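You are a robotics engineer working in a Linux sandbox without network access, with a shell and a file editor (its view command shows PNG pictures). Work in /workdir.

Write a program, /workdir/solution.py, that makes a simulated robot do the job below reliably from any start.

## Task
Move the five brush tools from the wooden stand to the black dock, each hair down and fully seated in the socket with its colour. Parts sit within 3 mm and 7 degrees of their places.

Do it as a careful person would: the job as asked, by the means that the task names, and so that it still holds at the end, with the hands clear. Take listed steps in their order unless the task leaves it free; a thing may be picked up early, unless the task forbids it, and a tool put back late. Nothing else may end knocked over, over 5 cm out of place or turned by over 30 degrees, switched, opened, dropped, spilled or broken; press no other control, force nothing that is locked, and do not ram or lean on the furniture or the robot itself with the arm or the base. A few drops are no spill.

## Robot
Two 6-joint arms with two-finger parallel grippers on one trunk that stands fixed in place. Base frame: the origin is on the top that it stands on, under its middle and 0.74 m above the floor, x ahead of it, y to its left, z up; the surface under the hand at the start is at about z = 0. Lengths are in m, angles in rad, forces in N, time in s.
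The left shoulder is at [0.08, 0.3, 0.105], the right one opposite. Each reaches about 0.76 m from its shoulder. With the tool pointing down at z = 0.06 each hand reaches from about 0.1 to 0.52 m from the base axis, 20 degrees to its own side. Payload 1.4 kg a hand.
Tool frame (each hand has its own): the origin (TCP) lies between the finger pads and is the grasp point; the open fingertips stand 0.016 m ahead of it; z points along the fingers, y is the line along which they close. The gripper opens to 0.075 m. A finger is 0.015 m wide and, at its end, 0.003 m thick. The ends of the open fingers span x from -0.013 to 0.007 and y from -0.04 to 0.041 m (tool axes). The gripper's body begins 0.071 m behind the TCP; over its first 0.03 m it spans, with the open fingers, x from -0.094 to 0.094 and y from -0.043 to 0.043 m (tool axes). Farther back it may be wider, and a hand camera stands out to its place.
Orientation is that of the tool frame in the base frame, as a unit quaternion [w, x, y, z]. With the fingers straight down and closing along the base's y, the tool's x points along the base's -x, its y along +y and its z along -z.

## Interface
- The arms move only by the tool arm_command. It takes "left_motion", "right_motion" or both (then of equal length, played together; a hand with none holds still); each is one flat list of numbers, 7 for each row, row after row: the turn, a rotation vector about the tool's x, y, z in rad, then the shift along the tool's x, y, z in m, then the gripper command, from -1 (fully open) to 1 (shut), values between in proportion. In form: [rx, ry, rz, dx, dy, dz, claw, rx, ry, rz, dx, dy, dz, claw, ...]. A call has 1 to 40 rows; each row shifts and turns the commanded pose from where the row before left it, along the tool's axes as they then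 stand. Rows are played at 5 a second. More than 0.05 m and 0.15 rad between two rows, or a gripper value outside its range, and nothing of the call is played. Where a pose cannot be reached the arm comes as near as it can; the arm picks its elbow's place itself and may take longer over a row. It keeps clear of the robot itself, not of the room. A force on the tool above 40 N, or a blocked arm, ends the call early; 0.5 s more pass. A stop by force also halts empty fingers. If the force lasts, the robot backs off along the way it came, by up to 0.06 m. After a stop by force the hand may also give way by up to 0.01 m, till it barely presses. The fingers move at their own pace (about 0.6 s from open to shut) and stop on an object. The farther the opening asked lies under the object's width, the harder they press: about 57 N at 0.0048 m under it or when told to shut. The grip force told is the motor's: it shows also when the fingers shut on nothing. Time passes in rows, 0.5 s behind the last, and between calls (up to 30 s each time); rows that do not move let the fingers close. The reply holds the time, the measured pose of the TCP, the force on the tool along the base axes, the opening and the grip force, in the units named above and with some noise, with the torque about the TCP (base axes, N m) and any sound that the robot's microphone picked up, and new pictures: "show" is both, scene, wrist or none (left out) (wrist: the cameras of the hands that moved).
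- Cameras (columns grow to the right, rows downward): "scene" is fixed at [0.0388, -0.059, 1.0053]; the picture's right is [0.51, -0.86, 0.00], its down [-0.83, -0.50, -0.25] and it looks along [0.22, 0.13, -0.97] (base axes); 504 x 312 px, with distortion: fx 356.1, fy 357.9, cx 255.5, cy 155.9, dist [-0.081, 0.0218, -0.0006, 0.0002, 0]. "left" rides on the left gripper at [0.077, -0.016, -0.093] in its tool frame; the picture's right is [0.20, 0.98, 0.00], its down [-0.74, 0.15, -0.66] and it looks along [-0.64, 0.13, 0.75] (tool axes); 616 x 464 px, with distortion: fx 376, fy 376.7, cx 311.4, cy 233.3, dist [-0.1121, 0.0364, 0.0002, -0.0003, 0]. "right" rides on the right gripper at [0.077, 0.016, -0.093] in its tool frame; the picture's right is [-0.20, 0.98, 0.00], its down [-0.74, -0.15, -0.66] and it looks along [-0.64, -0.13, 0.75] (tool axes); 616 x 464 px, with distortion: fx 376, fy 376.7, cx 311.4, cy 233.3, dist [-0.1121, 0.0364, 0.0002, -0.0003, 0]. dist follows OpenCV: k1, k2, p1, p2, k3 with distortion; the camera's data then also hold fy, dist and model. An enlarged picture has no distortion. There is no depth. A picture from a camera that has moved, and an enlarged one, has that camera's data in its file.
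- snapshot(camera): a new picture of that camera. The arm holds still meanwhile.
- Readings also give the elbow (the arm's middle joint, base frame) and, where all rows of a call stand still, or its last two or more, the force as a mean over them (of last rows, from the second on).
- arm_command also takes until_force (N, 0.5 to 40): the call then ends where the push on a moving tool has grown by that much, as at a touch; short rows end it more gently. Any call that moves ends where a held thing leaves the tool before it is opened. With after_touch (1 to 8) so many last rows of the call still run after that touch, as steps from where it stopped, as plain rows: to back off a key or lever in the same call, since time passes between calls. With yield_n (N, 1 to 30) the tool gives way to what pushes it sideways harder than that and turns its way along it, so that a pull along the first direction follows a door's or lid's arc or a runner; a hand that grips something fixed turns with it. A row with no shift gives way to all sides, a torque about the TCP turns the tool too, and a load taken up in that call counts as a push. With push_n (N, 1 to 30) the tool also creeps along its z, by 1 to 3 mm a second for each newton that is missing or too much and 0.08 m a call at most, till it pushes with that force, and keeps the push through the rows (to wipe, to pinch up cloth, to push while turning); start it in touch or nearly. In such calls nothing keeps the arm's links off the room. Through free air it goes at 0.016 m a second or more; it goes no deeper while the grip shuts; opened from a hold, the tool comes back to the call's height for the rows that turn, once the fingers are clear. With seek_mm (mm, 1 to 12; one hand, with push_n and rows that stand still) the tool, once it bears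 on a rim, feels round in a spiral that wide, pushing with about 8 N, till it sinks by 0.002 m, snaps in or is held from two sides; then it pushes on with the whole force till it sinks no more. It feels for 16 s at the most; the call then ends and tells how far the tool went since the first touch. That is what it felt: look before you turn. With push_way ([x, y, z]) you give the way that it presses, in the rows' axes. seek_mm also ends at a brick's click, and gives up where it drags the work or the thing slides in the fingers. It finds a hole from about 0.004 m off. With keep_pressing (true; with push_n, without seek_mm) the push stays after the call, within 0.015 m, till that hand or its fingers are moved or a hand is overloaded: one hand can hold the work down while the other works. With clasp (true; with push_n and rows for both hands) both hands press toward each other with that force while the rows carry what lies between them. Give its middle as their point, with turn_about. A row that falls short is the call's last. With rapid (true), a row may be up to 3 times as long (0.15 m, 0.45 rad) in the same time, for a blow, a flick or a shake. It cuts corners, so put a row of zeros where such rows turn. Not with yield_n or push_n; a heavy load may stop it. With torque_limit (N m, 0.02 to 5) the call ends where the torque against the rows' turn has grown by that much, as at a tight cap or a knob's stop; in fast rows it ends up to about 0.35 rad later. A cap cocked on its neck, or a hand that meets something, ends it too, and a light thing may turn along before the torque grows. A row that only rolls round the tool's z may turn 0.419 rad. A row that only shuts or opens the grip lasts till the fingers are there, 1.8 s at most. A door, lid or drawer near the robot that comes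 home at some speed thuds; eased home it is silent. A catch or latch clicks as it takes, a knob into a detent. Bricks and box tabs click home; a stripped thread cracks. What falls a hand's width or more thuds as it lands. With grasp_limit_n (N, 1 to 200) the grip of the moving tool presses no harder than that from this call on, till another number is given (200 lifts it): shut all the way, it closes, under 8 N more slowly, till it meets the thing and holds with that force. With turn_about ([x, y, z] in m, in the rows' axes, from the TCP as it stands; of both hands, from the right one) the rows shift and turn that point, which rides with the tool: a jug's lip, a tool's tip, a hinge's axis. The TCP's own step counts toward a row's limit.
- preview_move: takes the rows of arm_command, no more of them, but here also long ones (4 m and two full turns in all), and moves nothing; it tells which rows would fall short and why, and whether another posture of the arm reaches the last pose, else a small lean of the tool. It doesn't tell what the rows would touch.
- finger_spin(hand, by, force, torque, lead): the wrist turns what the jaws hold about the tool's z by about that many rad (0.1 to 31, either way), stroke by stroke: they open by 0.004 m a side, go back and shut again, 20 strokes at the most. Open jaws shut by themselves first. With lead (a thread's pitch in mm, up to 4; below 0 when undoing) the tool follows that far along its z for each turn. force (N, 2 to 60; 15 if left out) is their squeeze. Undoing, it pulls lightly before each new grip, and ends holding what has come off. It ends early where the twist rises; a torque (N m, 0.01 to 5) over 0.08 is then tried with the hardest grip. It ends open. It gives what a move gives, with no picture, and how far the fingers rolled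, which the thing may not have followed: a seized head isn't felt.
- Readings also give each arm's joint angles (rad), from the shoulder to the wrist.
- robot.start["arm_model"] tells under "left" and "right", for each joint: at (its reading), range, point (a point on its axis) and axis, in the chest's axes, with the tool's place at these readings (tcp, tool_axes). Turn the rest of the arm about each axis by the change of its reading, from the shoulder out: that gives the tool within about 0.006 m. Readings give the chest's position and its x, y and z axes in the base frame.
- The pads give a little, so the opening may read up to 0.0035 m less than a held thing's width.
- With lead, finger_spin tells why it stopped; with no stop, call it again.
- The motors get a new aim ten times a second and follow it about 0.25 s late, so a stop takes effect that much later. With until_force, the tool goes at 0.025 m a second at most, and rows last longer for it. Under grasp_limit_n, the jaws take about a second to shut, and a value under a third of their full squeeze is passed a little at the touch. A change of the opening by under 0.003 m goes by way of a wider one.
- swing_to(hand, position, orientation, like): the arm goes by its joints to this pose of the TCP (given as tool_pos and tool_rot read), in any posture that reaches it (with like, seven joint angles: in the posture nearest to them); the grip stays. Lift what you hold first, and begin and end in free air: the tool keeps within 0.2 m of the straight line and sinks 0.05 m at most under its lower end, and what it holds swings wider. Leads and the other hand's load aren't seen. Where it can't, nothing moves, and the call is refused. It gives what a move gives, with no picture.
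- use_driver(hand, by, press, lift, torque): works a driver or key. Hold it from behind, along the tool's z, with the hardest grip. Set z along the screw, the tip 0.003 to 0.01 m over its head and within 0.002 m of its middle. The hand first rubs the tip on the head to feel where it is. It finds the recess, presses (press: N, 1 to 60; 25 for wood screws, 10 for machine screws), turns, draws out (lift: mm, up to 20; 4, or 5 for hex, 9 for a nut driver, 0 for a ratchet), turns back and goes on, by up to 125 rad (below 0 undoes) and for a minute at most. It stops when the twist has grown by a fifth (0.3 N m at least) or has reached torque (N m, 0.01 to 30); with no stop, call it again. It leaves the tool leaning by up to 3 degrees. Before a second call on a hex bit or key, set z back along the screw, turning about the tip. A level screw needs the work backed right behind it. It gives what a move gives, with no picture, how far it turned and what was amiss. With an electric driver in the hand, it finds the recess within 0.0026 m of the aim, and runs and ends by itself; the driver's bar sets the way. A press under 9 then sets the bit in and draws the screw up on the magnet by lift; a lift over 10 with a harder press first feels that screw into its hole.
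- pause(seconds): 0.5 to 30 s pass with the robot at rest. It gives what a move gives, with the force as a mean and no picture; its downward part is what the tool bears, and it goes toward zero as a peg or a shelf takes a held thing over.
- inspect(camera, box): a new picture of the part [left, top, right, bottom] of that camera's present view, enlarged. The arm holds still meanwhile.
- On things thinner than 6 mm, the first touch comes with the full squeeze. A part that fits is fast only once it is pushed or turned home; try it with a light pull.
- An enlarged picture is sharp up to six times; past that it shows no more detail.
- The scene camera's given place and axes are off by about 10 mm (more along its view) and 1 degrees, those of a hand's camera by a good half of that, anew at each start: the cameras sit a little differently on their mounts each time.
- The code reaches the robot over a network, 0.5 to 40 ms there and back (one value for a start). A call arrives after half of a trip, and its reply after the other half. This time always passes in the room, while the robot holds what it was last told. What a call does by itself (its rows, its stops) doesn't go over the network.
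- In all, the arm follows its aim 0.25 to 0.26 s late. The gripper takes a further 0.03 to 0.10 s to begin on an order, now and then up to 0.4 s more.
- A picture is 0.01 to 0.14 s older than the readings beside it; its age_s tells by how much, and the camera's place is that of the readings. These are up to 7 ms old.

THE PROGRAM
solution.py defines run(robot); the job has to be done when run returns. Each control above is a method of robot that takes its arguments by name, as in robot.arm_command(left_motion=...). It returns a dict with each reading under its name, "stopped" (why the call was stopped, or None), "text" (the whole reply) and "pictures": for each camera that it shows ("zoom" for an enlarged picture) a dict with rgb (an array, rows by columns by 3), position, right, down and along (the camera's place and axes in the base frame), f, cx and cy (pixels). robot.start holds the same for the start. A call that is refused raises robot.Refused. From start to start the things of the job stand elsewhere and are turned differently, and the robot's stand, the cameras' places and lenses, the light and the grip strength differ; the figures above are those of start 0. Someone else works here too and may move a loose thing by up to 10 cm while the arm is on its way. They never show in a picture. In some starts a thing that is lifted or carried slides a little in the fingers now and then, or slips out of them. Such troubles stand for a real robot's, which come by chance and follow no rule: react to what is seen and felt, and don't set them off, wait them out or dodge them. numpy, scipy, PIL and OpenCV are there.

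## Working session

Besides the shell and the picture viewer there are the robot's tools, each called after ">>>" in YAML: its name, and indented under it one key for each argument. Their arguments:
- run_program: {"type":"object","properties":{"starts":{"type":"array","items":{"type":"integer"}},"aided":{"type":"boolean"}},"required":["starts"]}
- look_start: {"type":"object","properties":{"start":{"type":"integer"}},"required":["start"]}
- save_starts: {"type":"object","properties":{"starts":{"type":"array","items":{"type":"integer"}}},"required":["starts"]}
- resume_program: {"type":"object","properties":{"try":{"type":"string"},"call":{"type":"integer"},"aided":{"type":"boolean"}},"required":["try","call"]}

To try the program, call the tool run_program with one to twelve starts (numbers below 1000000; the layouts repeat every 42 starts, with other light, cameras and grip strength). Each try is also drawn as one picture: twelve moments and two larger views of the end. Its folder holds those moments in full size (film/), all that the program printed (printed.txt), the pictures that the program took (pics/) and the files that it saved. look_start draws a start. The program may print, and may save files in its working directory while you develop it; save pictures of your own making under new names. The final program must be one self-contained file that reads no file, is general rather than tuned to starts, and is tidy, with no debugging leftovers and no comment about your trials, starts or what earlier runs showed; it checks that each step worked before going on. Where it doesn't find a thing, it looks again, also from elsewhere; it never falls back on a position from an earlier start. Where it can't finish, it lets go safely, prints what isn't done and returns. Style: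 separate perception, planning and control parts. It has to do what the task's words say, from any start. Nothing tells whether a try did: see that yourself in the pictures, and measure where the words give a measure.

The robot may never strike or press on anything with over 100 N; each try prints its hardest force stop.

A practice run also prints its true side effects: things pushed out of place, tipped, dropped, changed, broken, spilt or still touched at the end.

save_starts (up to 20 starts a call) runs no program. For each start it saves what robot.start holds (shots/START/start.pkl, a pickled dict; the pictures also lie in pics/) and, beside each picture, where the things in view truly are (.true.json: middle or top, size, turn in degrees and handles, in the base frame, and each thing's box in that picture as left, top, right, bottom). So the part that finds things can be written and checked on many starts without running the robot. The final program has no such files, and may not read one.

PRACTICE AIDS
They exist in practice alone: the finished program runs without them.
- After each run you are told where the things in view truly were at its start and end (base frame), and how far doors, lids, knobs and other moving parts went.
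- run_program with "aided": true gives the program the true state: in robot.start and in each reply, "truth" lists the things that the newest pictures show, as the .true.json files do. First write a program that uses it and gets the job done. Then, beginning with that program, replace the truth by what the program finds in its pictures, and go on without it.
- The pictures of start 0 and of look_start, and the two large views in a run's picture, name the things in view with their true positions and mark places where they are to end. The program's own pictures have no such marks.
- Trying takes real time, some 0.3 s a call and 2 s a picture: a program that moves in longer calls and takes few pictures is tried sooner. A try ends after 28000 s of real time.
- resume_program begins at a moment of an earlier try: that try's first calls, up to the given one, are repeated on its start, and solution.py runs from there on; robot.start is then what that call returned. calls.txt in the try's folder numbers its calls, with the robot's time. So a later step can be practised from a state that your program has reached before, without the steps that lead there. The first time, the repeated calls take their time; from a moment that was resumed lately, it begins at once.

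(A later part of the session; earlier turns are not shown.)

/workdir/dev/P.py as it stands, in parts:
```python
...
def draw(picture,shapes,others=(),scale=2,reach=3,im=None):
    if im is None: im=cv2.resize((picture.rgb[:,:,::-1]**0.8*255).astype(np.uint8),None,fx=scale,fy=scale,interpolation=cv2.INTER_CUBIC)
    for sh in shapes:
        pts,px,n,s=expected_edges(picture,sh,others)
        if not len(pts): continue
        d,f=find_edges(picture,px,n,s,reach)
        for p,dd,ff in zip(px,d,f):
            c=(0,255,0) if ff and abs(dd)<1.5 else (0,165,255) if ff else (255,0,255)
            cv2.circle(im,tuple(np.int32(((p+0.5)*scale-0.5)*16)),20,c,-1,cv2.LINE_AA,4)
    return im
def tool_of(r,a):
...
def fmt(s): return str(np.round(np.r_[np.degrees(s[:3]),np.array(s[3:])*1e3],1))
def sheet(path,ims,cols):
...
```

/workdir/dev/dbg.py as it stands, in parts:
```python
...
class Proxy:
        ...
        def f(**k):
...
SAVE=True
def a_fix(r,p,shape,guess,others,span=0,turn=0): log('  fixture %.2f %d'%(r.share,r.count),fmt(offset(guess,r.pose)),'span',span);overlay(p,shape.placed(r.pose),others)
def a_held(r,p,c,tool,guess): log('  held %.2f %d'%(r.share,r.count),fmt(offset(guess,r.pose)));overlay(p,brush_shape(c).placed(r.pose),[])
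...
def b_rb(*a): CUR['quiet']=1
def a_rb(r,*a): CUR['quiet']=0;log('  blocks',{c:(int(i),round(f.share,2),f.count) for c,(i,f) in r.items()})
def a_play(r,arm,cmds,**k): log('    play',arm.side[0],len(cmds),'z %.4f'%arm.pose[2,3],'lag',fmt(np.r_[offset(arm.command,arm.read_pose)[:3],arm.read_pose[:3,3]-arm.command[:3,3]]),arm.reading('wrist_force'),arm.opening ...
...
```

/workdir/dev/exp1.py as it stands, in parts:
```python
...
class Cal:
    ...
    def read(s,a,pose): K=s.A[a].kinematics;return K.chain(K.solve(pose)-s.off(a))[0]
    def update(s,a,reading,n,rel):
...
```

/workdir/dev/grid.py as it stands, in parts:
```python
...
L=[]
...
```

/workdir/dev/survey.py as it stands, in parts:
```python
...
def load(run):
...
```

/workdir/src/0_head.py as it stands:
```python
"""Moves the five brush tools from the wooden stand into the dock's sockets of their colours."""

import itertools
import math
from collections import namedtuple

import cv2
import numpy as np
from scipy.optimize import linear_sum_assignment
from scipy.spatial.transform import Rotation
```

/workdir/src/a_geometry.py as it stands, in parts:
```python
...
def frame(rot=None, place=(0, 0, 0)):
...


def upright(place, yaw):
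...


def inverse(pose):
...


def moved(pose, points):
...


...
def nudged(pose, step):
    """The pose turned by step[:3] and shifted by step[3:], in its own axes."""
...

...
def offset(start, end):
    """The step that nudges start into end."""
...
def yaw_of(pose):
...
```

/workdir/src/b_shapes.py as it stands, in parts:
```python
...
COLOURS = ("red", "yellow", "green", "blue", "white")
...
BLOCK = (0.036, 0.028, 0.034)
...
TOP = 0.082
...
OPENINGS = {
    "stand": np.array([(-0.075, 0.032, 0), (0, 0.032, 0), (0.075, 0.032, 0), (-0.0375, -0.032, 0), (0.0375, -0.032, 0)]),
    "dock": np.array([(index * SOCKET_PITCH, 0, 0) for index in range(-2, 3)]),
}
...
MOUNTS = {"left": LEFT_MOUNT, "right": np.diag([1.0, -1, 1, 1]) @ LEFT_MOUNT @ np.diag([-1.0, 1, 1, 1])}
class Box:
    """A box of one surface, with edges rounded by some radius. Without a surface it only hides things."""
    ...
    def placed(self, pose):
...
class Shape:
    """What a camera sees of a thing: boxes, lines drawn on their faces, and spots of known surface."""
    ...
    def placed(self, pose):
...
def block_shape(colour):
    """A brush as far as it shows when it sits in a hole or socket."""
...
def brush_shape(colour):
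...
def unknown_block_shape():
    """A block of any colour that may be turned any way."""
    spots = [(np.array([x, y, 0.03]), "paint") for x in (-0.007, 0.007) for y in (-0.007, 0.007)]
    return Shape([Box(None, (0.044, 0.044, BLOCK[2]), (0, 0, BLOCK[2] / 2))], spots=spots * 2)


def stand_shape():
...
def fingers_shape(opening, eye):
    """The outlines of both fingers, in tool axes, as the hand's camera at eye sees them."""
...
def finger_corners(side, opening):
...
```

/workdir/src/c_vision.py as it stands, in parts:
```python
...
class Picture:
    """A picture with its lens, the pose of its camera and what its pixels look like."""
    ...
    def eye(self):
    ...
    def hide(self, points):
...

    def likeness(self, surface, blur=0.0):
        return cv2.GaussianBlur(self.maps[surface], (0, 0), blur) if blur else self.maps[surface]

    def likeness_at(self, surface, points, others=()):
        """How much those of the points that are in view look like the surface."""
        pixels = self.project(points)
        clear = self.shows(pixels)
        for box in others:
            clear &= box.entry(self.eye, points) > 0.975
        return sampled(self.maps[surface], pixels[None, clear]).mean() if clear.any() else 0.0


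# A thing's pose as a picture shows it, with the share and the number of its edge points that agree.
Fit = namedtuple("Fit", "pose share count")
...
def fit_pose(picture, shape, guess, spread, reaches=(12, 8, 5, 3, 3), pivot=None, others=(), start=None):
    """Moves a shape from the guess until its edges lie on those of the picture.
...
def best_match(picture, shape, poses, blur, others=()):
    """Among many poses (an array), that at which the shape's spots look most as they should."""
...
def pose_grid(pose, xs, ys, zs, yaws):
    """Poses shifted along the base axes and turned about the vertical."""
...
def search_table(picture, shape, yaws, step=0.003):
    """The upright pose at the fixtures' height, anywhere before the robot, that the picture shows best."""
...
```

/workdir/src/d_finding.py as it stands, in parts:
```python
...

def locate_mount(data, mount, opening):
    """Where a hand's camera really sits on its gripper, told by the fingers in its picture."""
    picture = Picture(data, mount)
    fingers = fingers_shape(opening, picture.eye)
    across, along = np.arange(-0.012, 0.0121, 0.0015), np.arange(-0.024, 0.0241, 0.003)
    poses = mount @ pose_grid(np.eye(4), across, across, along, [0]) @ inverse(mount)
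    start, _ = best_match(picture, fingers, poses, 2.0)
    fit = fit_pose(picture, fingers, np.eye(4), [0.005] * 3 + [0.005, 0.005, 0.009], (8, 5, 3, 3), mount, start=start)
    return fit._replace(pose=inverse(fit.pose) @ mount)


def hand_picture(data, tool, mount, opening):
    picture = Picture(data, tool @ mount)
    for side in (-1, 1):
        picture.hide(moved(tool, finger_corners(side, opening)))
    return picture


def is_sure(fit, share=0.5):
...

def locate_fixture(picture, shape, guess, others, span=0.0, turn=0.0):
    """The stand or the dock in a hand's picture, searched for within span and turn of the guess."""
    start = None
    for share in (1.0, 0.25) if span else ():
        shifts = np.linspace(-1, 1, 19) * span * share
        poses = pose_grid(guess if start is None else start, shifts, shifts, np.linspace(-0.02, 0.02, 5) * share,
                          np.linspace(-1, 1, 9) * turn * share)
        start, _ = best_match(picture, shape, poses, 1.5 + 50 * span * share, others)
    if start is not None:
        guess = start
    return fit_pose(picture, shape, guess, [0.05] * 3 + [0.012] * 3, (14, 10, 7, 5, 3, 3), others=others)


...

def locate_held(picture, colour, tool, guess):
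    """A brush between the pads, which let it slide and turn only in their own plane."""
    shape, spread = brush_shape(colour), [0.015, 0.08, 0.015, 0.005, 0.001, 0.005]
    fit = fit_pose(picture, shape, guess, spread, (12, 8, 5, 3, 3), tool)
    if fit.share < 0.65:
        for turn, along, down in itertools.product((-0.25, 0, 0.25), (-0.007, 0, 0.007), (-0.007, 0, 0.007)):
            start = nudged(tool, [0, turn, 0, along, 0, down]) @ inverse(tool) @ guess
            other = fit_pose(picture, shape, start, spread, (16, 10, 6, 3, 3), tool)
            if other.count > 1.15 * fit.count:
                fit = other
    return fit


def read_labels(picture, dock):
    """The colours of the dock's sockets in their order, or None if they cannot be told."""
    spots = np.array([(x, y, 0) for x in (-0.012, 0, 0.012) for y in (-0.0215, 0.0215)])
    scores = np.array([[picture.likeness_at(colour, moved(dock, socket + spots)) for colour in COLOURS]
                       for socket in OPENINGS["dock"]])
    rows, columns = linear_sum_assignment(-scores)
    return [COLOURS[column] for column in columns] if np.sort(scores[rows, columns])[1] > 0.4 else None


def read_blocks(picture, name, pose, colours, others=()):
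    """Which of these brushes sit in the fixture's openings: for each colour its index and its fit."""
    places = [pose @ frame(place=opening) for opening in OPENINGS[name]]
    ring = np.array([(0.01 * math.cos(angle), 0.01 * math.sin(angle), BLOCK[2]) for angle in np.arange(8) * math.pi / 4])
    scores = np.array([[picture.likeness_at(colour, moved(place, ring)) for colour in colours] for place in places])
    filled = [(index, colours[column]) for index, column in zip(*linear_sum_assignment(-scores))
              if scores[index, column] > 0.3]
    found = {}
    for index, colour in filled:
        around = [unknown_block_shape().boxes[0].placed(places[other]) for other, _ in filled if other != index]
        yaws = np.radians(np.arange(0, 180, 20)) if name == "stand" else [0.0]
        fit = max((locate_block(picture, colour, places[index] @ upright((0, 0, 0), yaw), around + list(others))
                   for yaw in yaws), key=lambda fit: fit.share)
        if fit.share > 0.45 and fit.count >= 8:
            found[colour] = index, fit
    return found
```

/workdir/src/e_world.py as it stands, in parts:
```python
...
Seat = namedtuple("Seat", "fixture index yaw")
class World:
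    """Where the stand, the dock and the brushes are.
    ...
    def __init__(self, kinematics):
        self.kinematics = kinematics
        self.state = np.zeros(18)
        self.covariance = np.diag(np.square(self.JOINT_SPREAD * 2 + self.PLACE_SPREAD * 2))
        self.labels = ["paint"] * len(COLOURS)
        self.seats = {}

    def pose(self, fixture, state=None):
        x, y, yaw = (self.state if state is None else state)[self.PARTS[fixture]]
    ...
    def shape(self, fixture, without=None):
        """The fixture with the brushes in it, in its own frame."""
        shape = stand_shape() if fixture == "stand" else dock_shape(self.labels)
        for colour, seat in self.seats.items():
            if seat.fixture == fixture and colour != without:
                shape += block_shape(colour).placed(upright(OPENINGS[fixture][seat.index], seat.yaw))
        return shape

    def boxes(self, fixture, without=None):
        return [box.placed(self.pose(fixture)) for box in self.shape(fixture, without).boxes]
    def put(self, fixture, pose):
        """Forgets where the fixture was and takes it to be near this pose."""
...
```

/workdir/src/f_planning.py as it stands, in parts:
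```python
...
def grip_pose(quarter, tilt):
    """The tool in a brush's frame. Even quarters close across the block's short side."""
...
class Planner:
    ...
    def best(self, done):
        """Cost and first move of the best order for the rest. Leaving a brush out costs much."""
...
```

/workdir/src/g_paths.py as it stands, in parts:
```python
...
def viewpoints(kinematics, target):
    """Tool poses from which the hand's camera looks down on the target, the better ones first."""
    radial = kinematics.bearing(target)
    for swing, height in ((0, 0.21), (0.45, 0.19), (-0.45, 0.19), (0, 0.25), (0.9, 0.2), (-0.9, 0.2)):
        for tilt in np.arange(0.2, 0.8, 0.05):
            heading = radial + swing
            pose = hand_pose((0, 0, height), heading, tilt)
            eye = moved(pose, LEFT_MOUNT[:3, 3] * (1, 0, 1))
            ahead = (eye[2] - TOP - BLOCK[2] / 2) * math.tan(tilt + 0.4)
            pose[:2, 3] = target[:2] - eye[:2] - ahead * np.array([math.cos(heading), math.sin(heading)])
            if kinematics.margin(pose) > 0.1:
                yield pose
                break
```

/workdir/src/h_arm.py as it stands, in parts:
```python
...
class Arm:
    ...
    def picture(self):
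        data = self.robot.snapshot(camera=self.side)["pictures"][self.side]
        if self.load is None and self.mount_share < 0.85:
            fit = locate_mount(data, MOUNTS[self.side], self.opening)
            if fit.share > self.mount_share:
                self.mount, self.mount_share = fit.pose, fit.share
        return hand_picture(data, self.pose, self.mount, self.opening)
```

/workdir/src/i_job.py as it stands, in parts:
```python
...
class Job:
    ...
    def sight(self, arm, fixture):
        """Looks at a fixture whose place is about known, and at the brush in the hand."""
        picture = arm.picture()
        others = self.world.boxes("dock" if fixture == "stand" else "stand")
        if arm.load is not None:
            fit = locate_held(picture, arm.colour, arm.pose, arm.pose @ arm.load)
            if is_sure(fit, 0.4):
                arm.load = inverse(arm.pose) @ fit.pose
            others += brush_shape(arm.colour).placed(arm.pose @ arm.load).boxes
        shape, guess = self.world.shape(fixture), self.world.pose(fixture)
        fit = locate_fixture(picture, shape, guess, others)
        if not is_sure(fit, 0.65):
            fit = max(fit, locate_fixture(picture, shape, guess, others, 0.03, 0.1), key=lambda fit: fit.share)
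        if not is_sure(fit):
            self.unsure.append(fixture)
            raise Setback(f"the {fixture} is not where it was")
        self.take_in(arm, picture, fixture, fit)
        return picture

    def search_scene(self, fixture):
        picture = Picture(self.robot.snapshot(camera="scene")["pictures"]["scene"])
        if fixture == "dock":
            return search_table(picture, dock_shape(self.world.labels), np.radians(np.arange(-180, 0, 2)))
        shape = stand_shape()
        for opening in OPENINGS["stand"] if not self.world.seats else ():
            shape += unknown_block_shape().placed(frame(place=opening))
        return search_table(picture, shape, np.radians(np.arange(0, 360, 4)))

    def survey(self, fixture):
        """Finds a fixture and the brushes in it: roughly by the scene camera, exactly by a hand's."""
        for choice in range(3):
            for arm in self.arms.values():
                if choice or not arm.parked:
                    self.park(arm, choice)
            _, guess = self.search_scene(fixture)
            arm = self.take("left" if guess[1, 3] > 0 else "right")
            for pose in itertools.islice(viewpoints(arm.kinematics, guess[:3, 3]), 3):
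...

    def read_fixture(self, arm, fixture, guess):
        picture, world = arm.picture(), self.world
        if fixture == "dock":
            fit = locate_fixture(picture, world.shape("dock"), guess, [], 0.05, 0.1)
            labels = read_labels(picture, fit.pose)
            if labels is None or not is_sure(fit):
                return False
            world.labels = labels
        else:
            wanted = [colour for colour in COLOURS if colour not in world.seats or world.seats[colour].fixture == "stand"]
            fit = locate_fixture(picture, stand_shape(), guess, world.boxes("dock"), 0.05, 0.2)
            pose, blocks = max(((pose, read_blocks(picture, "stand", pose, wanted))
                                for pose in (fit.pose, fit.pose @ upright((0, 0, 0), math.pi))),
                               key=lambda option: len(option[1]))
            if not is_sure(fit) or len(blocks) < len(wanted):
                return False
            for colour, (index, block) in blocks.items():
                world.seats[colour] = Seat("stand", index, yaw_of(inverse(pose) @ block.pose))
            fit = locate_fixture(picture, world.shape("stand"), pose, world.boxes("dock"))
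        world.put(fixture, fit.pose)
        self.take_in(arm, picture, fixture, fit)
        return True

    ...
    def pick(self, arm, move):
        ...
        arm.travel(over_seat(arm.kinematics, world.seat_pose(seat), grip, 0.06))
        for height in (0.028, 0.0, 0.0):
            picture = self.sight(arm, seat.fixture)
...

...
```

View /workdir/tmp/g.png

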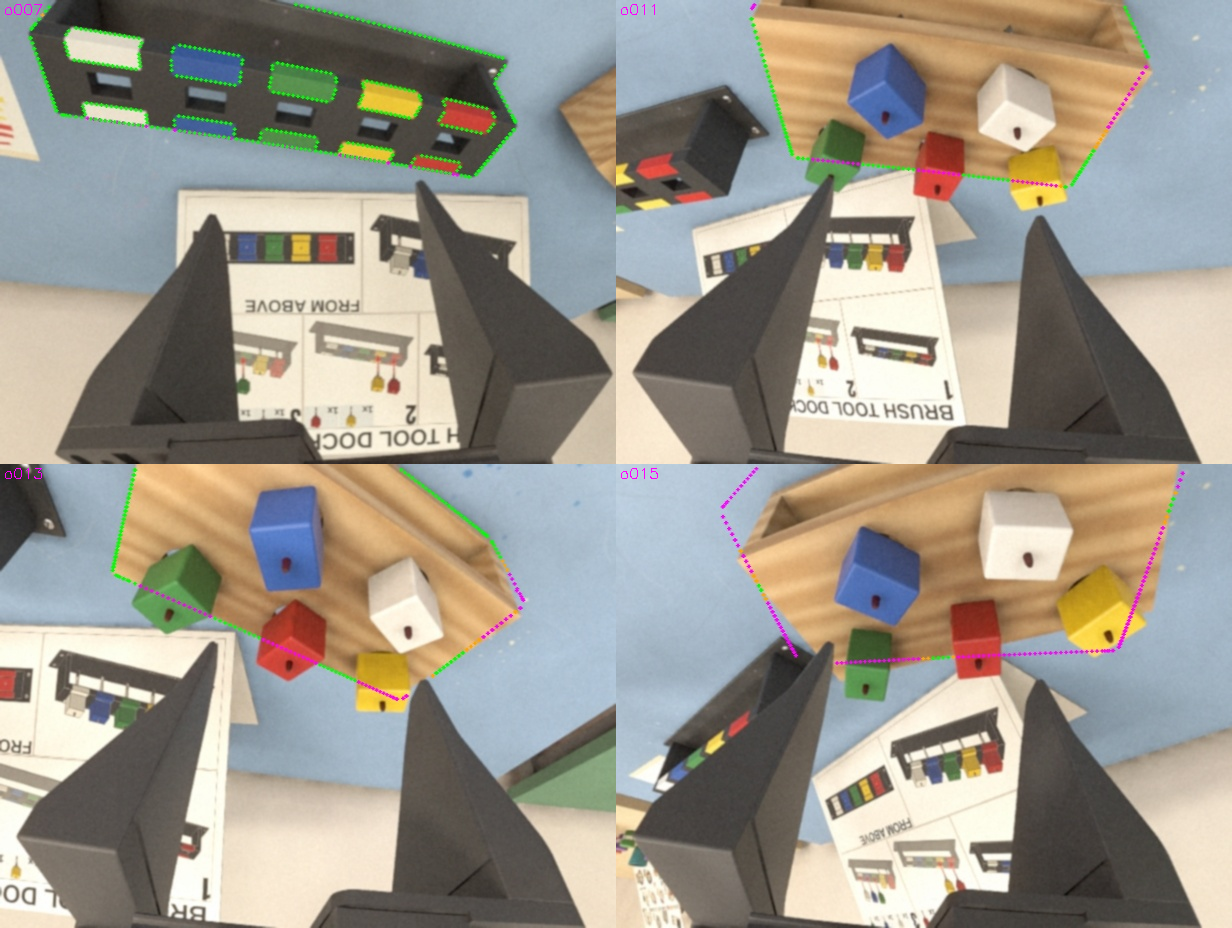

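```bash
cd /workdir; python3 - <<'E'
s=open('src/d_finding.py').read()
a=s.index("def locate_fixture(");b=s.index("def locate_held(")
s=s[:a]+'''def search_near(picture, shape, guess, others, span, turn):
    """The pose within span and turn of the guess at which a hand's picture shows the shape best."""
    for share in (1.0, 0.25):
        shifts = np.linspace(-1, 1, 19) * span * share
        poses = pose_grid(guess, shifts, shifts, np.linspace(-0.02, 0.02, 5) * share, np.linspace(-1, 1, 9) * turn * share)
        guess, _ = best_match(picture, shape, poses, 1.5 + 50 * span * share, others)
    return guess


def locate_fixture(picture, shape, guess, others):
    return fit_pose(picture, shape, guess, [0.05] * 3 + [0.012] * 3, (14, 10, 7, 5, 3, 3), others=others)


def locate_block(picture, colour, guess, others, spread=(0.005, 0.005, 0.15, 0.001, 0.001, 0.0005)):
    """A brush that sits in a hole or socket."""
    return fit_pose(picture, block_shape(colour), guess, spread, (12, 8, 5, 3), others=others)


'''+s[b:]
a=s.index("def read_blocks(")
s=s[:a]+'''def read_blocks(picture, name, pose, colours, others=()):
    """Which of these brushes sit in the openings of a fixture near the pose: {colour: (index, yaw)}."""
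    places = [pose @ frame(place=opening) for opening in OPENINGS[name]]
    spots = np.array([point for point, _ in unknown_block_shape().spots])
    scores = np.array([[picture.likeness_at(colour, moved(place, spots)) for colour in colours] for place in places])
    filled = [(index, colours[column]) for index, column in zip(*linear_sum_assignment(-scores))
              if scores[index, column] > 0.25]
    found = {}
    for index, colour in filled:
        around = [unknown_block_shape().boxes[0].placed(places[other]) for other, _ in filled if other != index]
        yaws = np.radians(np.arange(0, 180, 20)) if name == "stand" else [0.0]
        fit = max((locate_block(picture, colour, places[index] @ upright((0, 0, 0), yaw), around + list(others),
                                (0.03, 0.03, 0.15, 0.006, 0.006, 0.004)) for yaw in yaws), key=lambda fit: fit.share)
        if fit.share > 0.55 and fit.count >= 8:
            found[colour] = index, yaw_of(inverse(pose) @ fit.pose)
    return found
'''
open('src/d_finding.py','w').write(s)
s=open('src/b_shapes.py').read()
s=s.replace('''    spots = [(np.array([x, y, 0.03]), "paint") for x in (-0.007, 0.007) for y in (-0.007, 0.007)]
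    return Shape([Box(None, (0.044, 0.044, BLOCK[2]), (0, 0, BLOCK[2] / 2))], spots=spots * 2)''','''    spots = [(np.array([x, y, z]), "paint") for x in (-0.008, 0.008) for y in (-0.008, 0.008) for z in (0.012, 0.03)]
    return Shape([Box(None, (0.04, 0.04, BLOCK[2]), (0, 0, BLOCK[2] / 2))], spots=spots)''')
open('src/b_shapes.py','w').write(s)
s=open('src/c_vision.py').read()
s=s.replace('''    for box in others:
        clear &= box.entry(picture.eye, moved(middle, points)) > 0.975
    scores''','''    for box in others:
        clear &= box.entry(picture.eye, moved(middle, points)) > 0.975
    for box in shape.placed(middle).boxes:
        entry = box.entry(picture.eye, moved(middle, points))
        clear &= np.where(surfaces == "not wood", np.isinf(entry), (entry > 0.8) | (surfaces == box.surface))
    scores''')
open('src/c_vision.py','w').write(s)
s=open('src/g_paths.py').read()
s=s.replace("math.tan(tilt + 0.4)","math.tan(tilt + 0.5)")
open('src/g_paths.py','w').write(s)
s=open('src/e_world.py').read()
s=s.replace('''        return shape

    def boxes''','''        for opening in OPENINGS[fixture] if fixture == "stand" and not self.stand_read else ():
            shape += unknown_block_shape().placed(frame(place=opening))
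        return shape

    def boxes''').replace("        self.seats = {}\n","        self.seats = {}\n        self.stand_read = False\n")
open('src/e_world.py','w').write(s)
s=open('src/i_job.py').read()
s=s.replace('''            fit = max(fit, locate_fixture(picture, shape, guess, others, 0.03, 0.1), key=lambda fit: fit.share)''','''            guess = search_near(picture, shape, guess, others, 0.03, 0.1)
            fit = max(fit, locate_fixture(picture, shape, guess, others), key=lambda fit: fit.share)''')
a=s.index('        if fixture == "dock":\n            return search_table');b=s.index("    def survey(")
s=s[:a]+'''        yaws = np.arange(-180, 0, 2) if "paint" in self.world.labels else np.arange(-180, 180, 3)
        return search_table(picture, self.world.shape(fixture), np.radians(yaws))

'''+s[b:]
a=s.index('    def read_fixture(');b=s.index("        world.put(fixture, fit.pose)")
s=s[:a]+'''    def read_fixture(self, arm, fixture, guess):
        picture, world = arm.picture(), self.world
        others = world.boxes("dock") if fixture == "stand" else []
        pose = search_near(picture, world.shape(fixture), guess, others, 0.05, 0.2)
        if fixture == "dock":
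            fit = locate_fixture(picture, world.shape("dock"), pose, others)
            labels = read_labels(picture, fit.pose)
            if labels is None or not is_sure(fit):
                return False
            world.labels = labels
        else:
            wanted = [colour for colour in COLOURS if colour not in world.seats or world.seats[colour].fixture == "stand"]
            blocks = read_blocks(picture, "stand", pose, wanted)
            if len(blocks) < len(wanted):
                return False
            world.seats.update({colour: Seat("stand", *place) for colour, place in blocks.items()})
            world.stand_read = True
            fit = locate_fixture(picture, world.shape("stand"), pose, others)
            if not is_sure(fit):
                return False
'''+s[b:]
open('src/i_job.py','w').write(s)
s=open('dev/dbg.py').read()
s=s.replace("{c:(int(i),round(f.share,2),f.count) for c,(i,f) in r.items()}","{c:(int(i),round(np.degrees(f)%180)) for c,(i,f) in r.items()}").replace(",others,span=0,turn=0)",",others)").replace(",'span',span)",")")
open('dev/dbg.py','w').write(s)
E
cat > dev/t1.py <<'E'
from P import *
R=pickle.load(open('/workdir/runs/010_start14/rec.pkl','rb'));w=World({});m=nudged(MOUNTS['left'],[0,0,0,-.0019,-.003,-.0033])
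print([k for k in R[11][2]], R[11][2]['text'][:300])
for n in(11,13,15,21,23,25):
    p=hand_picture(R[n][2]['pictures']['left'],tool_of(R[n-1][2],'left'),m,0.075);t0=time.time();w=World({})
    pose=search_near(p,w.shape('stand'),upright([.277,.19,TOP],np.radians(-116)),[],.05,.2);b=read_blocks(p,'stand',pose,list(COLOURS))
    w.seats={c:Seat('stand',*v) for c,v in b.items()};w.stand_read=True;f=locate_fixture(p,w.shape('stand'),pose,[])
    print(n,{c:(int(i),round(np.degrees(y)%180)) for c,(i,y) in b.items()},'%.2f'%f.share,fmt(offset(pose,f.pose)),'%.1f'%(time.time()-t0))
E
cd dev; python3 t1.py
```

```text
['stopped', 'text', 'taken', 'truth', 'pictures'] taken
11 {'yellow': (0, 21), 'red': (1, 79), 'green': (2, 60)} 0.91 [-3.8 -1.2 -1.4 -0.9  3.7  3.5] 1.0
13 {'yellow': (0, 40), 'red': (1, 77)} 0.94 [-3.  -0.9 -2.5  1.4 -2.   5.7] 1.0
15 {'yellow': (0, 36), 'red': (1, 79), 'green': (2, 60), 'white': (3, 159)} 0.99 [-3.3 -1.4 -2.6 -0.8  1.5  1.5] 0.8
21 {'red': (1, 78), 'green': (2, 59)} 0.93 [-3.6 -1.  -2.  -0.1  1.3  6. ] 1.0
23 {'yellow': (0, 40), 'red': (1, 78)} 0.93 [-3.1 -0.9 -2.3  1.8 -2.5  5.7] 0.8
25 {'yellow': (0, 35), 'red': (1, 80), 'green': (2, 60), 'white': (3, 159)} 0.99 [-3.2 -1.4 -1.9 -1.8  1.   1.5] 1.0
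```

```bash
cd /workdir; python3 - <<'E'
s=open('src/d_finding.py').read()
a=s.index("def read_blocks(")
s=s[:a]+'''def read_blocks(picture, fixture, pose, colours, spread):
    """Which of these brushes sit in the openings of a fixture: {colour: (index, yaw)}."""
    places = [pose @ frame(place=opening) for opening in OPENINGS[fixture]]
    spots = np.array([point for point, _ in unknown_block_shape().spots])
    scores = np.array([[picture.likeness_at(colour, moved(place, spots)) for colour in colours] for place in places])
    filled = [(index, colours[column]) for index, column in zip(*linear_sum_assignment(-scores))
              if scores[index, column] > 0.25]
    found = {}
    for index, colour in filled:
        around = [unknown_block_shape().boxes[0].placed(places[other]) for other, _ in filled if other != index]
        yaws = np.radians(np.arange(0, 180, 20)) if fixture == "stand" else [0.0]
        fit = max((locate_block(picture, colour, places[index] @ upright((0, 0, 0), yaw), around, spread)
                   for yaw in yaws), key=lambda fit: fit.share)
        if fit.share > 0.5 and fit.count >= 8:
            found[colour] = int(index), yaw_of(inverse(pose) @ fit.pose)
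    return found


def read_stand(picture, pose, colours, others):
    """The stand near the pose, and the brushes in it: each helps to place the other."""
    for spread in ((0.04, 0.04, 0.15, 0.006, 0.006, 0.004), (0.01, 0.01, 0.15, 0.002, 0.002, 0.001), SEATED):
        blocks, shape = read_blocks(picture, "stand", pose, colours, spread), stand_shape()
        for colour, (index, yaw) in blocks.items():
            shape += block_shape(colour).placed(upright(OPENINGS["stand"][index], yaw))
        fit = locate_fixture(picture, shape, pose, others)
        pose = fit.pose
    return fit, blocks
'''
s=s.replace("others, spread=(0.005, 0.005, 0.15, 0.001, 0.001, 0.0005)):","others, spread=SEATED):")
s=s.replace("def locate_mount(","""# How far a brush that sits in a hole or socket may be off: turns, then shifts.
SEATED = (0.005, 0.005, 0.15, 0.001, 0.001, 0.0005)


def locate_mount(""")
open('src/d_finding.py','w').write(s)
s=open('src/i_job.py').read()
a=s.index('            blocks = read_blocks(');b=s.index("        world.put(fixture, fit.pose)")
s=s[:a]+'''            fit, blocks = read_stand(picture, pose, wanted, others)
            if len(blocks) < len(wanted) or not is_sure(fit):
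                return False
            world.seats.update({colour: Seat("stand", *place) for colour, place in blocks.items()})
            world.stand_read = True
'''+s[b:]
open('src/i_job.py','w').write(s)
E
cat > dev/t1.py <<'E'
from P import *
R=pickle.load(open('/workdir/runs/010_start14/rec.pkl','rb'));w=World({});m=nudged(MOUNTS['left'],[0,0,0,-.0019,-.003,-.0033])
for n in(11,13,15,21,23,25):
    p=hand_picture(R[n][2]['pictures']['left'],tool_of(R[n-1][2],'left'),m,0.075);t0=time.time();w=World({})
    pose=search_near(p,w.shape('stand'),upright([.277,.19,TOP],np.radians(-116)),[],.05,.2);f,b=read_stand(p,pose,list(COLOURS),[])
    print(n,{c:(int(i),round(np.degrees(y)%180)) for c,(i,y) in b.items()},'%.2f'%f.share,fmt(offset(pose,f.pose)),'%.1f'%(time.time()-t0),fmt(offset(tool_of(R[n-1][2],'left')@MOUNTS['left'],Picture(R[n][2]['pictures']['left']).pose)),R[n][2]['pictures']['left'].get('age_s'))
E
cd dev; python3 t1.py
```

```text
11 {'yellow': (0, 37), 'red': (1, 80), 'green': (2, 61), 'white': (3, 160), 'blue': (4, 127)} 0.99 [-3.9 -1.3 -1.5 -1.   3.6  3.5] 1.9 [ 0.   0.1  0.1  0.9 -0.2 -0. ] 0.088
13 {'yellow': (0, 37), 'red': (1, 80), 'green': (2, 60), 'white': (3, 160), 'blue': (4, 133)} 0.94 [-4.  -1.5 -3.   0.9 -1.6  6.1] 1.7 [-0.   0.1  0.   0.7 -0.1  0.3] 0.091
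15 {'yellow': (0, 36), 'red': (1, 80), 'green': (2, 60), 'white': (3, 160), 'blue': (4, 125)} 0.94 [-3.4 -1.4 -2.6 -0.8  1.5  1.5] 1.9 [-0.   0.1  0.   0.8 -0.5 -0.3] 0.072
21 {'yellow': (0, 36), 'red': (1, 80), 'green': (2, 60), 'white': (3, 160), 'blue': (4, 127)} 0.98 [-3.8 -1.2 -2.2 -0.3  1.1  6.1] 1.9 [ 0.1 -0.   0.1  1.2 -0.2 -0.1] 0.075
23 {'yellow': (0, 37), 'red': (1, 80), 'green': (2, 60), 'white': (3, 160), 'blue': (4, 133)} 0.94 [-4.1 -1.5 -2.7  1.4 -2.1  6.1] 2.0 [-0.   0.   0.   1.   0.1  0.5] 0.083
25 {'yellow': (0, 36), 'red': (1, 80), 'green': (2, 60), 'white': (3, 160), 'blue': (4, 125)} 0.95 [-3.3 -1.4 -1.9 -1.8  1.   1.5] 2.0 [ 0.1  0.   0.   0.9 -0.4 -0.1] 0.093
```

>>> run_program:
  starts: [14]
  aided: true

```text
start 14: the program ran to its end; ended at 42 s after 28 calls; force stops 0; side effects: yellow tool is still touched; picture: runs/011_start14/film.png
truly, at the start (base frame, m): yellow brush tool middle [0.363, 0.249, 0.071], turned -77.0 degrees; blue brush tool middle [0.261, 0.169, 0.071], turned -162.0 degrees; red brush tool middle [0.335, 0.18, 0.071], turned -32.0 degrees; white brush tool middle [0.289, 0.238, 0.071], turned -132.0 degrees; green brush tool middle [0.307, 0.11, 0.071], turned -52.0 degrees; drying stand middle [0.305, 0.192, 0.041], turned -112.0 degrees; leaflet middle [0.573, -0.062, 0.133], turned -80.0 degrees
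truly, at the end (base frame, m): yellow brush tool middle [0.335, -0.163, 0.131], turned -91.0 degrees; blue brush tool middle [0.261, 0.169, 0.071], turned -162.0 degrees; red brush tool middle [0.335, 0.18, 0.071], turned -32.0 degrees; white brush tool middle [0.289, 0.238, 0.071], turned -132.0 degrees; green brush tool middle [0.307, 0.11, 0.071], turned -52.0 degrees; leaflet middle [0.573, -0.062, 0.133], turned -80.0 degrees; drying stand middle [0.305, 0.192, 0.041], turned -112.0 degrees
1, in g
    try: r=f(*a,**k)
           ~^^^^^^^^
  File "/workdir/src/i_job.py", line 141, in place
    raise Setback(stopped)
P.Setback: stopped in row 4 (left hand): the force on the tool changed by as much as was asked; the commanded pose now lies on the row's line, as far along as the tool got

real 45 s setbacks 1
```

```bash
cd /workdir/runs/011_start14; grep -v "^ " dbg.txt | tail -48 | cut -c1-190; python3 ../../dev/grid.py ../../tmp/g.png 2 1 $(ls o*.jpg | tail -2)
```

```text
[11 17]   fixture 0.95 309 [-0. -0. -0.  0. -0. -0.]
[11 17] MOVE ('yellow', 'left', 0, 30, 'stand', 0, 'dock', 1)
[11 17] PICK
[12 22]     play l 10 z 0.1637 lag [-0.2  0.1  0.1  0.1  1.3 -0.4] [-1.8, -1.0, -1.4] 0.0399 
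[12 22] SIGHT stand
[13 22]   mount 0.66 [ 0.  -0.  -0.1 -1.9 -3.4 -0.7]
[13 22]   fixture 0.78 280 [ 1.8 -0.1  0.4 -0.6  4.1  0.6]
[13 22]   block yellow 1.00 67 [ 0.   0.  -2.6  0.1  0.1 -0. ]
[14 24]     play l 2 z 0.1317 lag [-0.2  0.3 -0.  -0.6  0.5 -0.5] [1.7, 1.0, 0.3] 0.0399 {'until_force': 15.0}
[14 24]   settled [-0.6  0.5 -0.3] 0.4
[14 24] SIGHT stand
[15 24]   mount 0.66 [ 0.  -0.  -0.  -2.  -3.2 -1.9]
[15 24]   fixture 0.82 292 [ 0.1  0.  -0.   0.4 -0.3  0.3]
[15 24]   block yellow 0.97 70 [-0.   0.  -0.2  0.2  0.1 -0. ]
[16 26]     play l 2 z 0.1048 lag [-0.2  0.3  0.  -0.8  0.3  0.6] [0.4, 0.0, 0.6] 0.0399 {'until_force': 15.0}
[16 26]   settled [-0.7  0.3  0.8] 0.3
[16 26] SIGHT stand
[17 26]   mount 0.57 [ 0.  -0.  -0.  -1.3 -3.5  2.9]
[17 26]   fixture 0.65 192 [-0.1 -0.1 -0.   0.7 -0.1 -0.2]
[17 26]   fixture 0.66 196 [-0.1 -0.  -0.7 -1.4  1.   2.3]
[17 26]   block yellow 0.48 29 [-0.   0.  -0.2  0.1  0.1  0. ]
[18 27]     play l 1 z 0.1037 lag [-0.1  0.2 -0.3 -0.1  0.6 -0. ] [-1.2, -0.1, 0.2] 0.0399 
[18 27]   settled [ 0.6  0.6 -0.3] 0.3
[19 29]     play l 3 z 0.1037 lag [0.2 0.3 0.  0.2 0.9 0.1] [-0.3, -1.0, 0.9] 0.0269 
[19 29] LIFT
[20 31]     play l 7 z 0.1784 lag [-0.  -0.1  0.2 -0.2 -0.3 -0.4] [0.5, 1.0, 0.7] 0.0269 
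[20 31] PLACE
[21 34]     play l 15 z 0.1816 lag [-0.   0.2  0.1 -0.8  0.9 -0.9] [2.9, -2.8, 0.6] 0.0269 
[21 34] SIGHT dock
[22 34]   held 0.49 22 [ 0.  13.6 -0.1 -9.5  0.   4.1]
[22 34]   fixture 0.11 22 [ 0.1 -0.3  0.9 -0.5  4.5  0.9]
[22 34]   fixture 0.72 136 [-0.5 -0.6  3.2 -6.7 -1.   4.7]
[23 36]     play l 2 z 0.1732 lag [-0.   0.4  0.3 -0.3  0.7 -2.2] [-1.7, 1.7, -1.8] 0.0269 
[24 37]     play l 1 z 0.1725 lag [-0.1  0.8  0.2 -0.4  0.7 -2.1] [-0.5, -0.2, 0.0] 0.0269 
[25 38]     play l 1 z 0.1724 lag [-0.   0.6  0.   0.1  1.6 -1.9] [1.4, -1.0, 0.7] 0.0269 
[25 38]   settled [-0.1  1.4  0.2] 0.3
[25 38] SIGHT dock
[26 38]   held 0.58 26 [ 0.  -0.1 -0.   0.2  0.  -0.1]
[26 38]   fixture 0.63 147 [ 0.1 -0.3  0.   0.8  2.   3.4]
[26 38]   fixture 0.63 147 [ 0.1 -0.3 -1.  -4.1  3.7  0.9]
[27 39]     play l 1 z 0.1722 lag [-0.1  0.2  0.1  0.5  1.2 -1.1] [-1.0, 0.8, -1.4] 0.0269 
[27 39]   settled [-0.1 -0.3 -0.1] 0.2
[28 42] STOPPED stopped in row 4 (left hand): the force on the tool changed by as much as was asked; the commanded pose now lies on the row's line, as far along as the tool got
[28 42]     play l 4 z 0.1610 lag [0. 0. 0. 0. 0. 0.] [-1.9, 0.8, -0.5] 0.0269 {'until_force': 15.0}
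[28 42] SETBACK in place : stopped in row 4 (left hand): the force on the tool changed by as much as was asked; the commanded pose now lies on the row's line, as far along as the tool got
[28 42] Traceback (most recent call last):
P.Setback: stopped in row 4 (left hand): the force on the tool changed by as much as was asked; the commanded pose now lies on the row's line, as far along as the tool got
```

View /workdir/tmp/g.png

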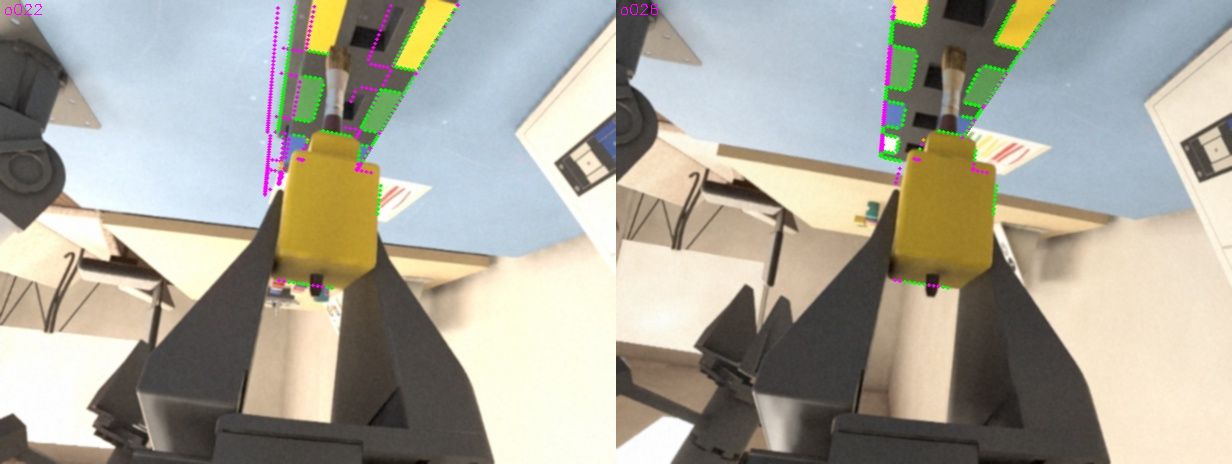

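```bash
cd /workdir/dev; cat > t2.py <<'E'
from P import *
R=pickle.load(open('/workdir/runs/011_start14/rec.pkl','rb'));m=nudged(MOUNTS['left'],[0,0,0,-.0019,-.003,-.0033]);G=inverse(grip_pose(0,np.radians(30)));ims=[]
for n in(17,22,26):
    p=hand_picture(R[n][2]['pictures']['left'],np.eye(4),m,0.027 if n>17 else 0.04);sh=brush_shape('yellow') if n>17 else block_shape('yellow')
    f=fit_pose(p,sh,G,[0.015, 0.08, 0.015, 0.005, 0.001, 0.005],(12,8,5,3,3),np.eye(4));print(f.share,f.count,fmt(offset(G,f.pose)))
    im=draw(p,[sh.placed(G)],scale=2.2);h=cv2.resize(p.hidden,im.shape[1::-1])>0;im[h]=im[h]*0.7+[70,0,0]
    ims.append(im[60:730,520:960])
    mm=cv2.resize(p.maps['yellow'],im.shape[1::-1]);ims.append(np.uint8(np.dstack([mm]*3)*255)[60:730,520:960])
sheet('../tmp/g.png',[ims[0],ims[2],ims[4],ims[5]],4)
E
python3 t2.py
```

```text
0.6557377049180327 40 [-0.   1.3 -0.  -0.1 -0.1 -0.3]
0.6 27 [ 0.1  0.6 -0.  -1.8  0.5  0.9]
0.7777777777777778 35 [ 0.1  0.7 -0.  -2.2  0.4  1.1]
```

View /workdir/tmp/g.png

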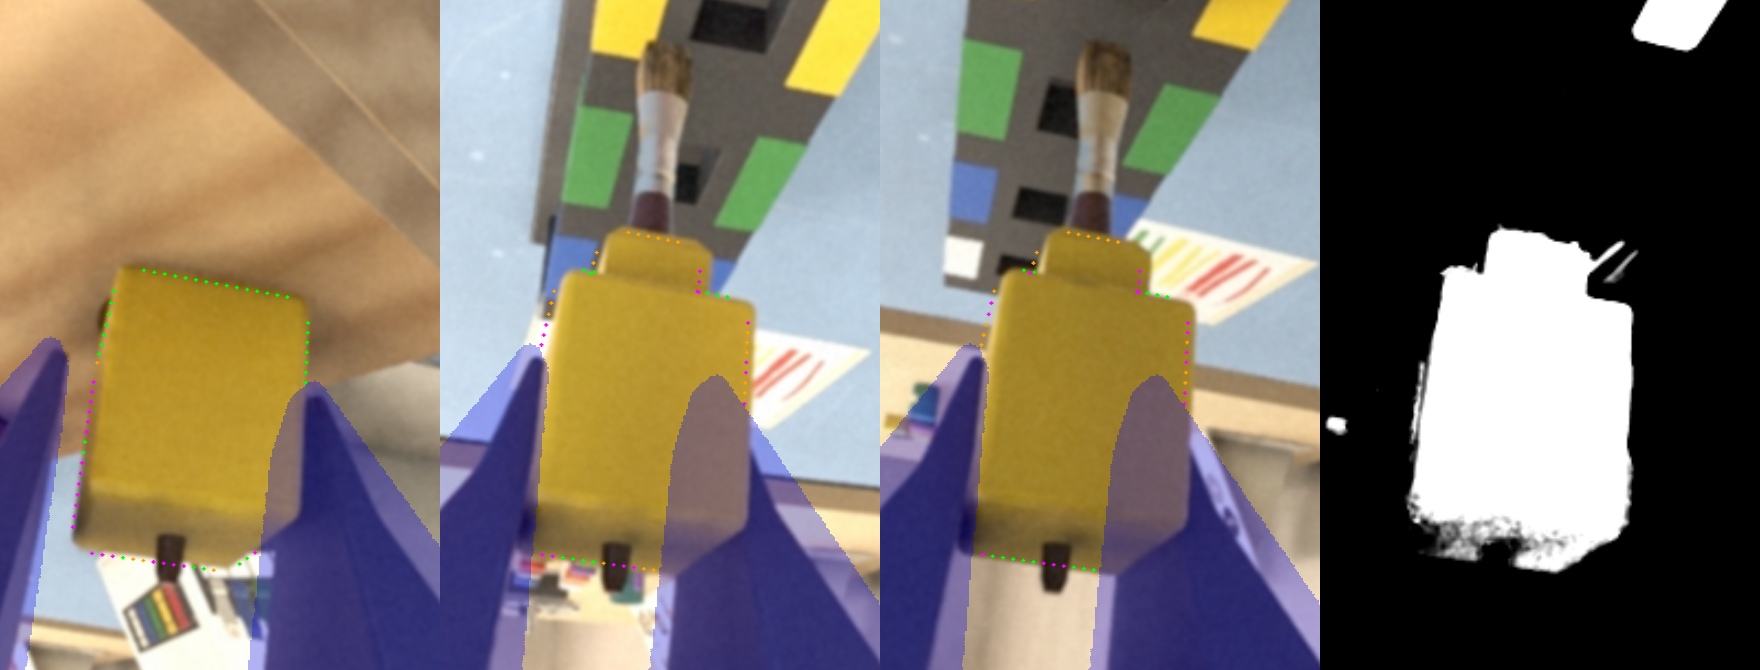

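```bash
cd /workdir/dev; cat > t3.py <<'E'
from P import *
R=pickle.load(open('/workdir/runs/011_start14/rec.pkl','rb'));ims=[]
for n,op in((2,.0749),(11,.0749),(13,.0399),(15,.0399)):
    d=R[n][2]['pictures']['left'];f=locate_mount(d,MOUNTS['left'],op);p=Picture(d,f.pose);print(f.share,fmt(offset(MOUNTS['left'],f.pose)))
    f2=fit_pose(p,fingers_shape(op,p.eye),np.eye(4),[.02]*3+[.009]*3,(8,5,3,3),f.pose);print('  ',f2.share,fmt(offset(MOUNTS['left'],inverse(f2.pose)@f.pose)))
    if n in(11,13): ims+=[draw(p,[fingers_shape(op,p.eye)],scale=1.2)[170:],np.uint8(cv2.resize(np.dstack([p.maps['dark']]*3),None,fx=1.2,fy=1.2)*255)[170:]]
sheet('../tmp/g.png',ims,2)
E
python3 t3.py
```

```text
0.6944444444444444 [ 0.  -0.1 -0.1 -2.  -2.3 -3.8]
   0.9444444444444444 [ 0.2 -0.4 -0.9 -1.6 -2.1 -4. ]
0.696551724137931 [ 0.  -0.1 -0.1 -1.7 -3.1 -2.2]
   0.8888888888888888 [ 0.2 -0.5 -0.8 -1.4 -2.3 -3.9]
0.6643835616438356 [ 0.  -0.  -0.1 -1.9 -3.4 -0.7]
   0.8661971830985915 [ 0.4 -0.8 -0.5 -0.5 -2.  -1.7]
0.6551724137931034 [ 0.  -0.  -0.  -2.  -3.2 -1.9]
   0.7446808510638298 [ 0.2 -0.8 -0.4 -0.6 -2.3 -2.5]
```

View /workdir/tmp/g.png

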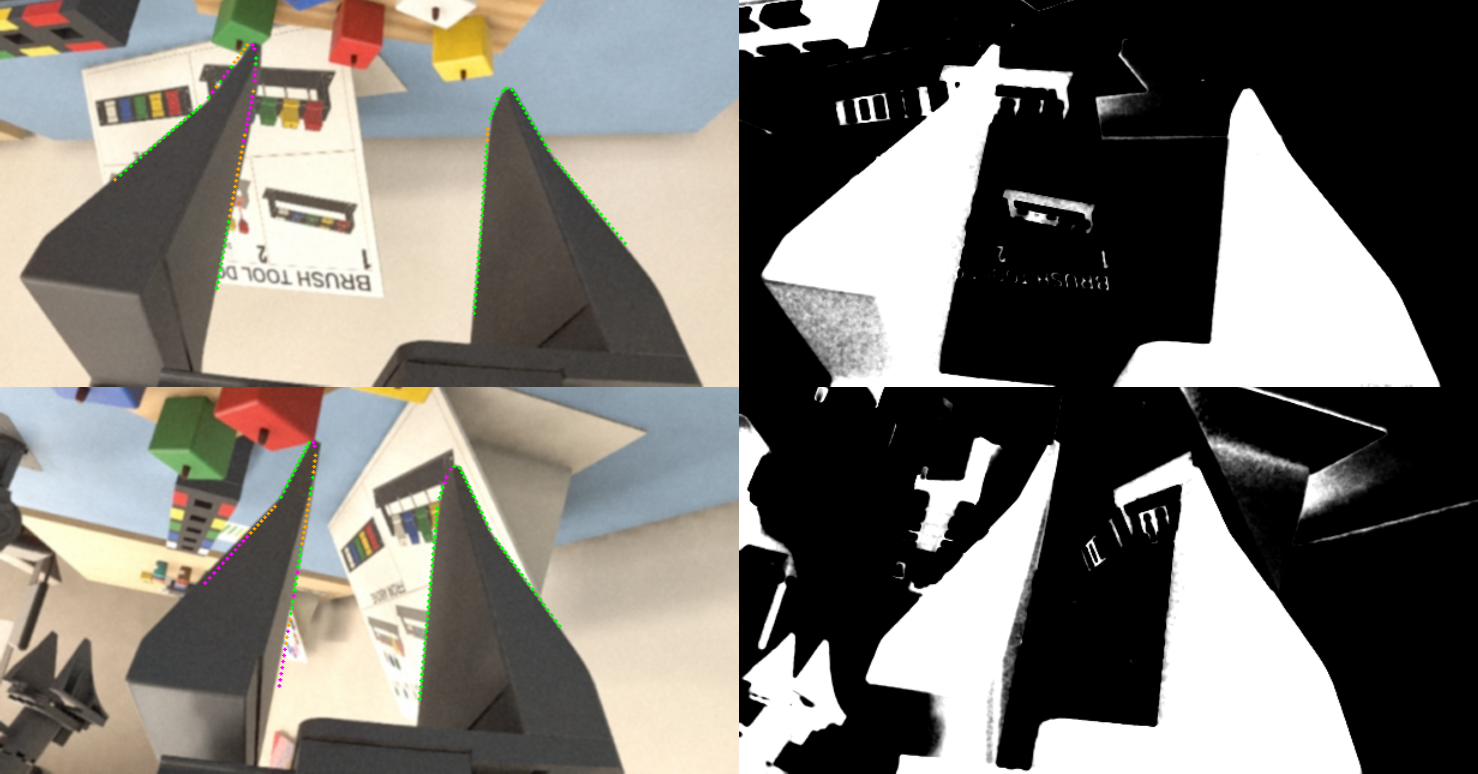

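```bash
cd /workdir; python3 - <<'E'
s=open('src/d_finding.py').read()
s=s.replace("[0.005] * 3 + [0.005, 0.005, 0.009], (8, 5, 3, 3), mount, start=start)","[0.018] * 3 + [0.006, 0.006, 0.009], (8, 5, 3, 3), mount, start=start)")
s=s.replace('''def hand_picture(data, tool, mount, opening):
    picture = Picture(data, tool @ mount)
    for side in (-1, 1):
        picture.hide(moved(tool, finger_corners(side, opening)))
    return picture
''','''def hand_picture(data, tool, mount, opening):
    picture = Picture(data, tool @ mount)
    for side in (-1, 1):
        picture.hide(moved(tool, finger_corners(side, opening)))
    return picture
''')
a=s.index("def locate_held(");b=s.index("def read_labels(")
s=s[:a]+'''def locate_held(picture, colour, tool, guess):
    """A brush between the pads, which let it slide and turn only in their own plane."""
    picture, shape = picture.unhidden(), brush_shape(colour)
    spread = [0.015, 0.08, 0.015, 0.005, 0.001, 0.005]
    fit = fit_pose(picture, shape, guess, spread, (12, 8, 5, 3, 3), tool)
    if fit.share < 0.65:
        starts = (nudged(tool, [0, turn, 0, along, 0, down]) @ inverse(tool) @ guess for turn, along, down
                  in itertools.product((-0.25, 0, 0.25), (-0.007, 0, 0.007), (-0.007, 0, 0.007)))
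        other = max((fit_pose(picture, shape, start, spread, (16, 10, 6, 3, 3), tool) for start in starts),
                    key=lambda fit: fit.share)
        if other.share > fit.share + 0.15:
            return other
    return fit


'''+s[b:]
open('src/d_finding.py','w').write(s)
s=open('src/c_vision.py').read()
s=s.replace('''    def likeness(self''','''    def unhidden(self):
        """The picture for looking at what lies between the fingers."""
        picture = copy.copy(self)
        picture.hidden = np.zeros_like(self.hidden)
        return picture

    def likeness(self''',1)
open('src/c_vision.py','w').write(s)
s=open('src/0_head.py').read().replace("import itertools","import copy\nimport itertools");open('src/0_head.py','w').write(s)
s=open('src/h_arm.py').read()
s=s.replace("if self.load is None and self.mount_share < 0.85:","if self.opening > FULL_OPENING - 0.002 and self.mount_share < 0.93:")
open('src/h_arm.py','w').write(s)
s=open('src/i_job.py').read()
s=s.replace("for height in (0.028, 0.0, 0.0):","for height in (0.025, 0.0):")
open('src/i_job.py','w').write(s)
E
cd dev; cat > t4.py <<'E'
from P import *
o=[]
for i in range(0,42,2):
    st=pickle.load(open(f'/workdir/shots/{i}/start.pkl','rb'))
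    for a in MOUNTS:
        f=locate_mount(st['pictures'][a],MOUNTS[a],.075);e=offset(MOUNTS[a],f.pose);o.append([f.share,*np.degrees(e[:3]),*e[3:]*1e3])
o=np.array(o);print(o.mean(0),o.std(0),o.min(0),o.max(0))
R=pickle.load(open('/workdir/runs/011_start14/rec.pkl','rb'));m=locate_mount(R[2][2]['pictures']['left'],MOUNTS['left'],.075).pose;G=inverse(grip_pose(0,np.radians(30)))
for n in(22,26):
    p=hand_picture(R[n][2]['pictures']['left'],np.eye(4),m,0.027);f=locate_held(p,'yellow',np.eye(4),G);print(f.share,f.count,fmt(offset(G,f.pose)))
E
python3 t4.py
```

```text
[ 0.95  0.1   0.04  0.02  0.33 -0.25 -0.51] [0.04 0.25 0.24 0.42 3.09 3.07 6.21] [  0.85  -0.5   -0.51  -0.89  -6.73  -7.41 -13.02] [ 1.    0.59  0.53  0.93  5.79  6.23 17.85]
0.7974683544303798 63 [-0.  -0.5  0.1 -1.2  0.3  1.2]
0.7974683544303798 63 [-0.  -0.5  0.1 -1.2  0.4  1.2]
```

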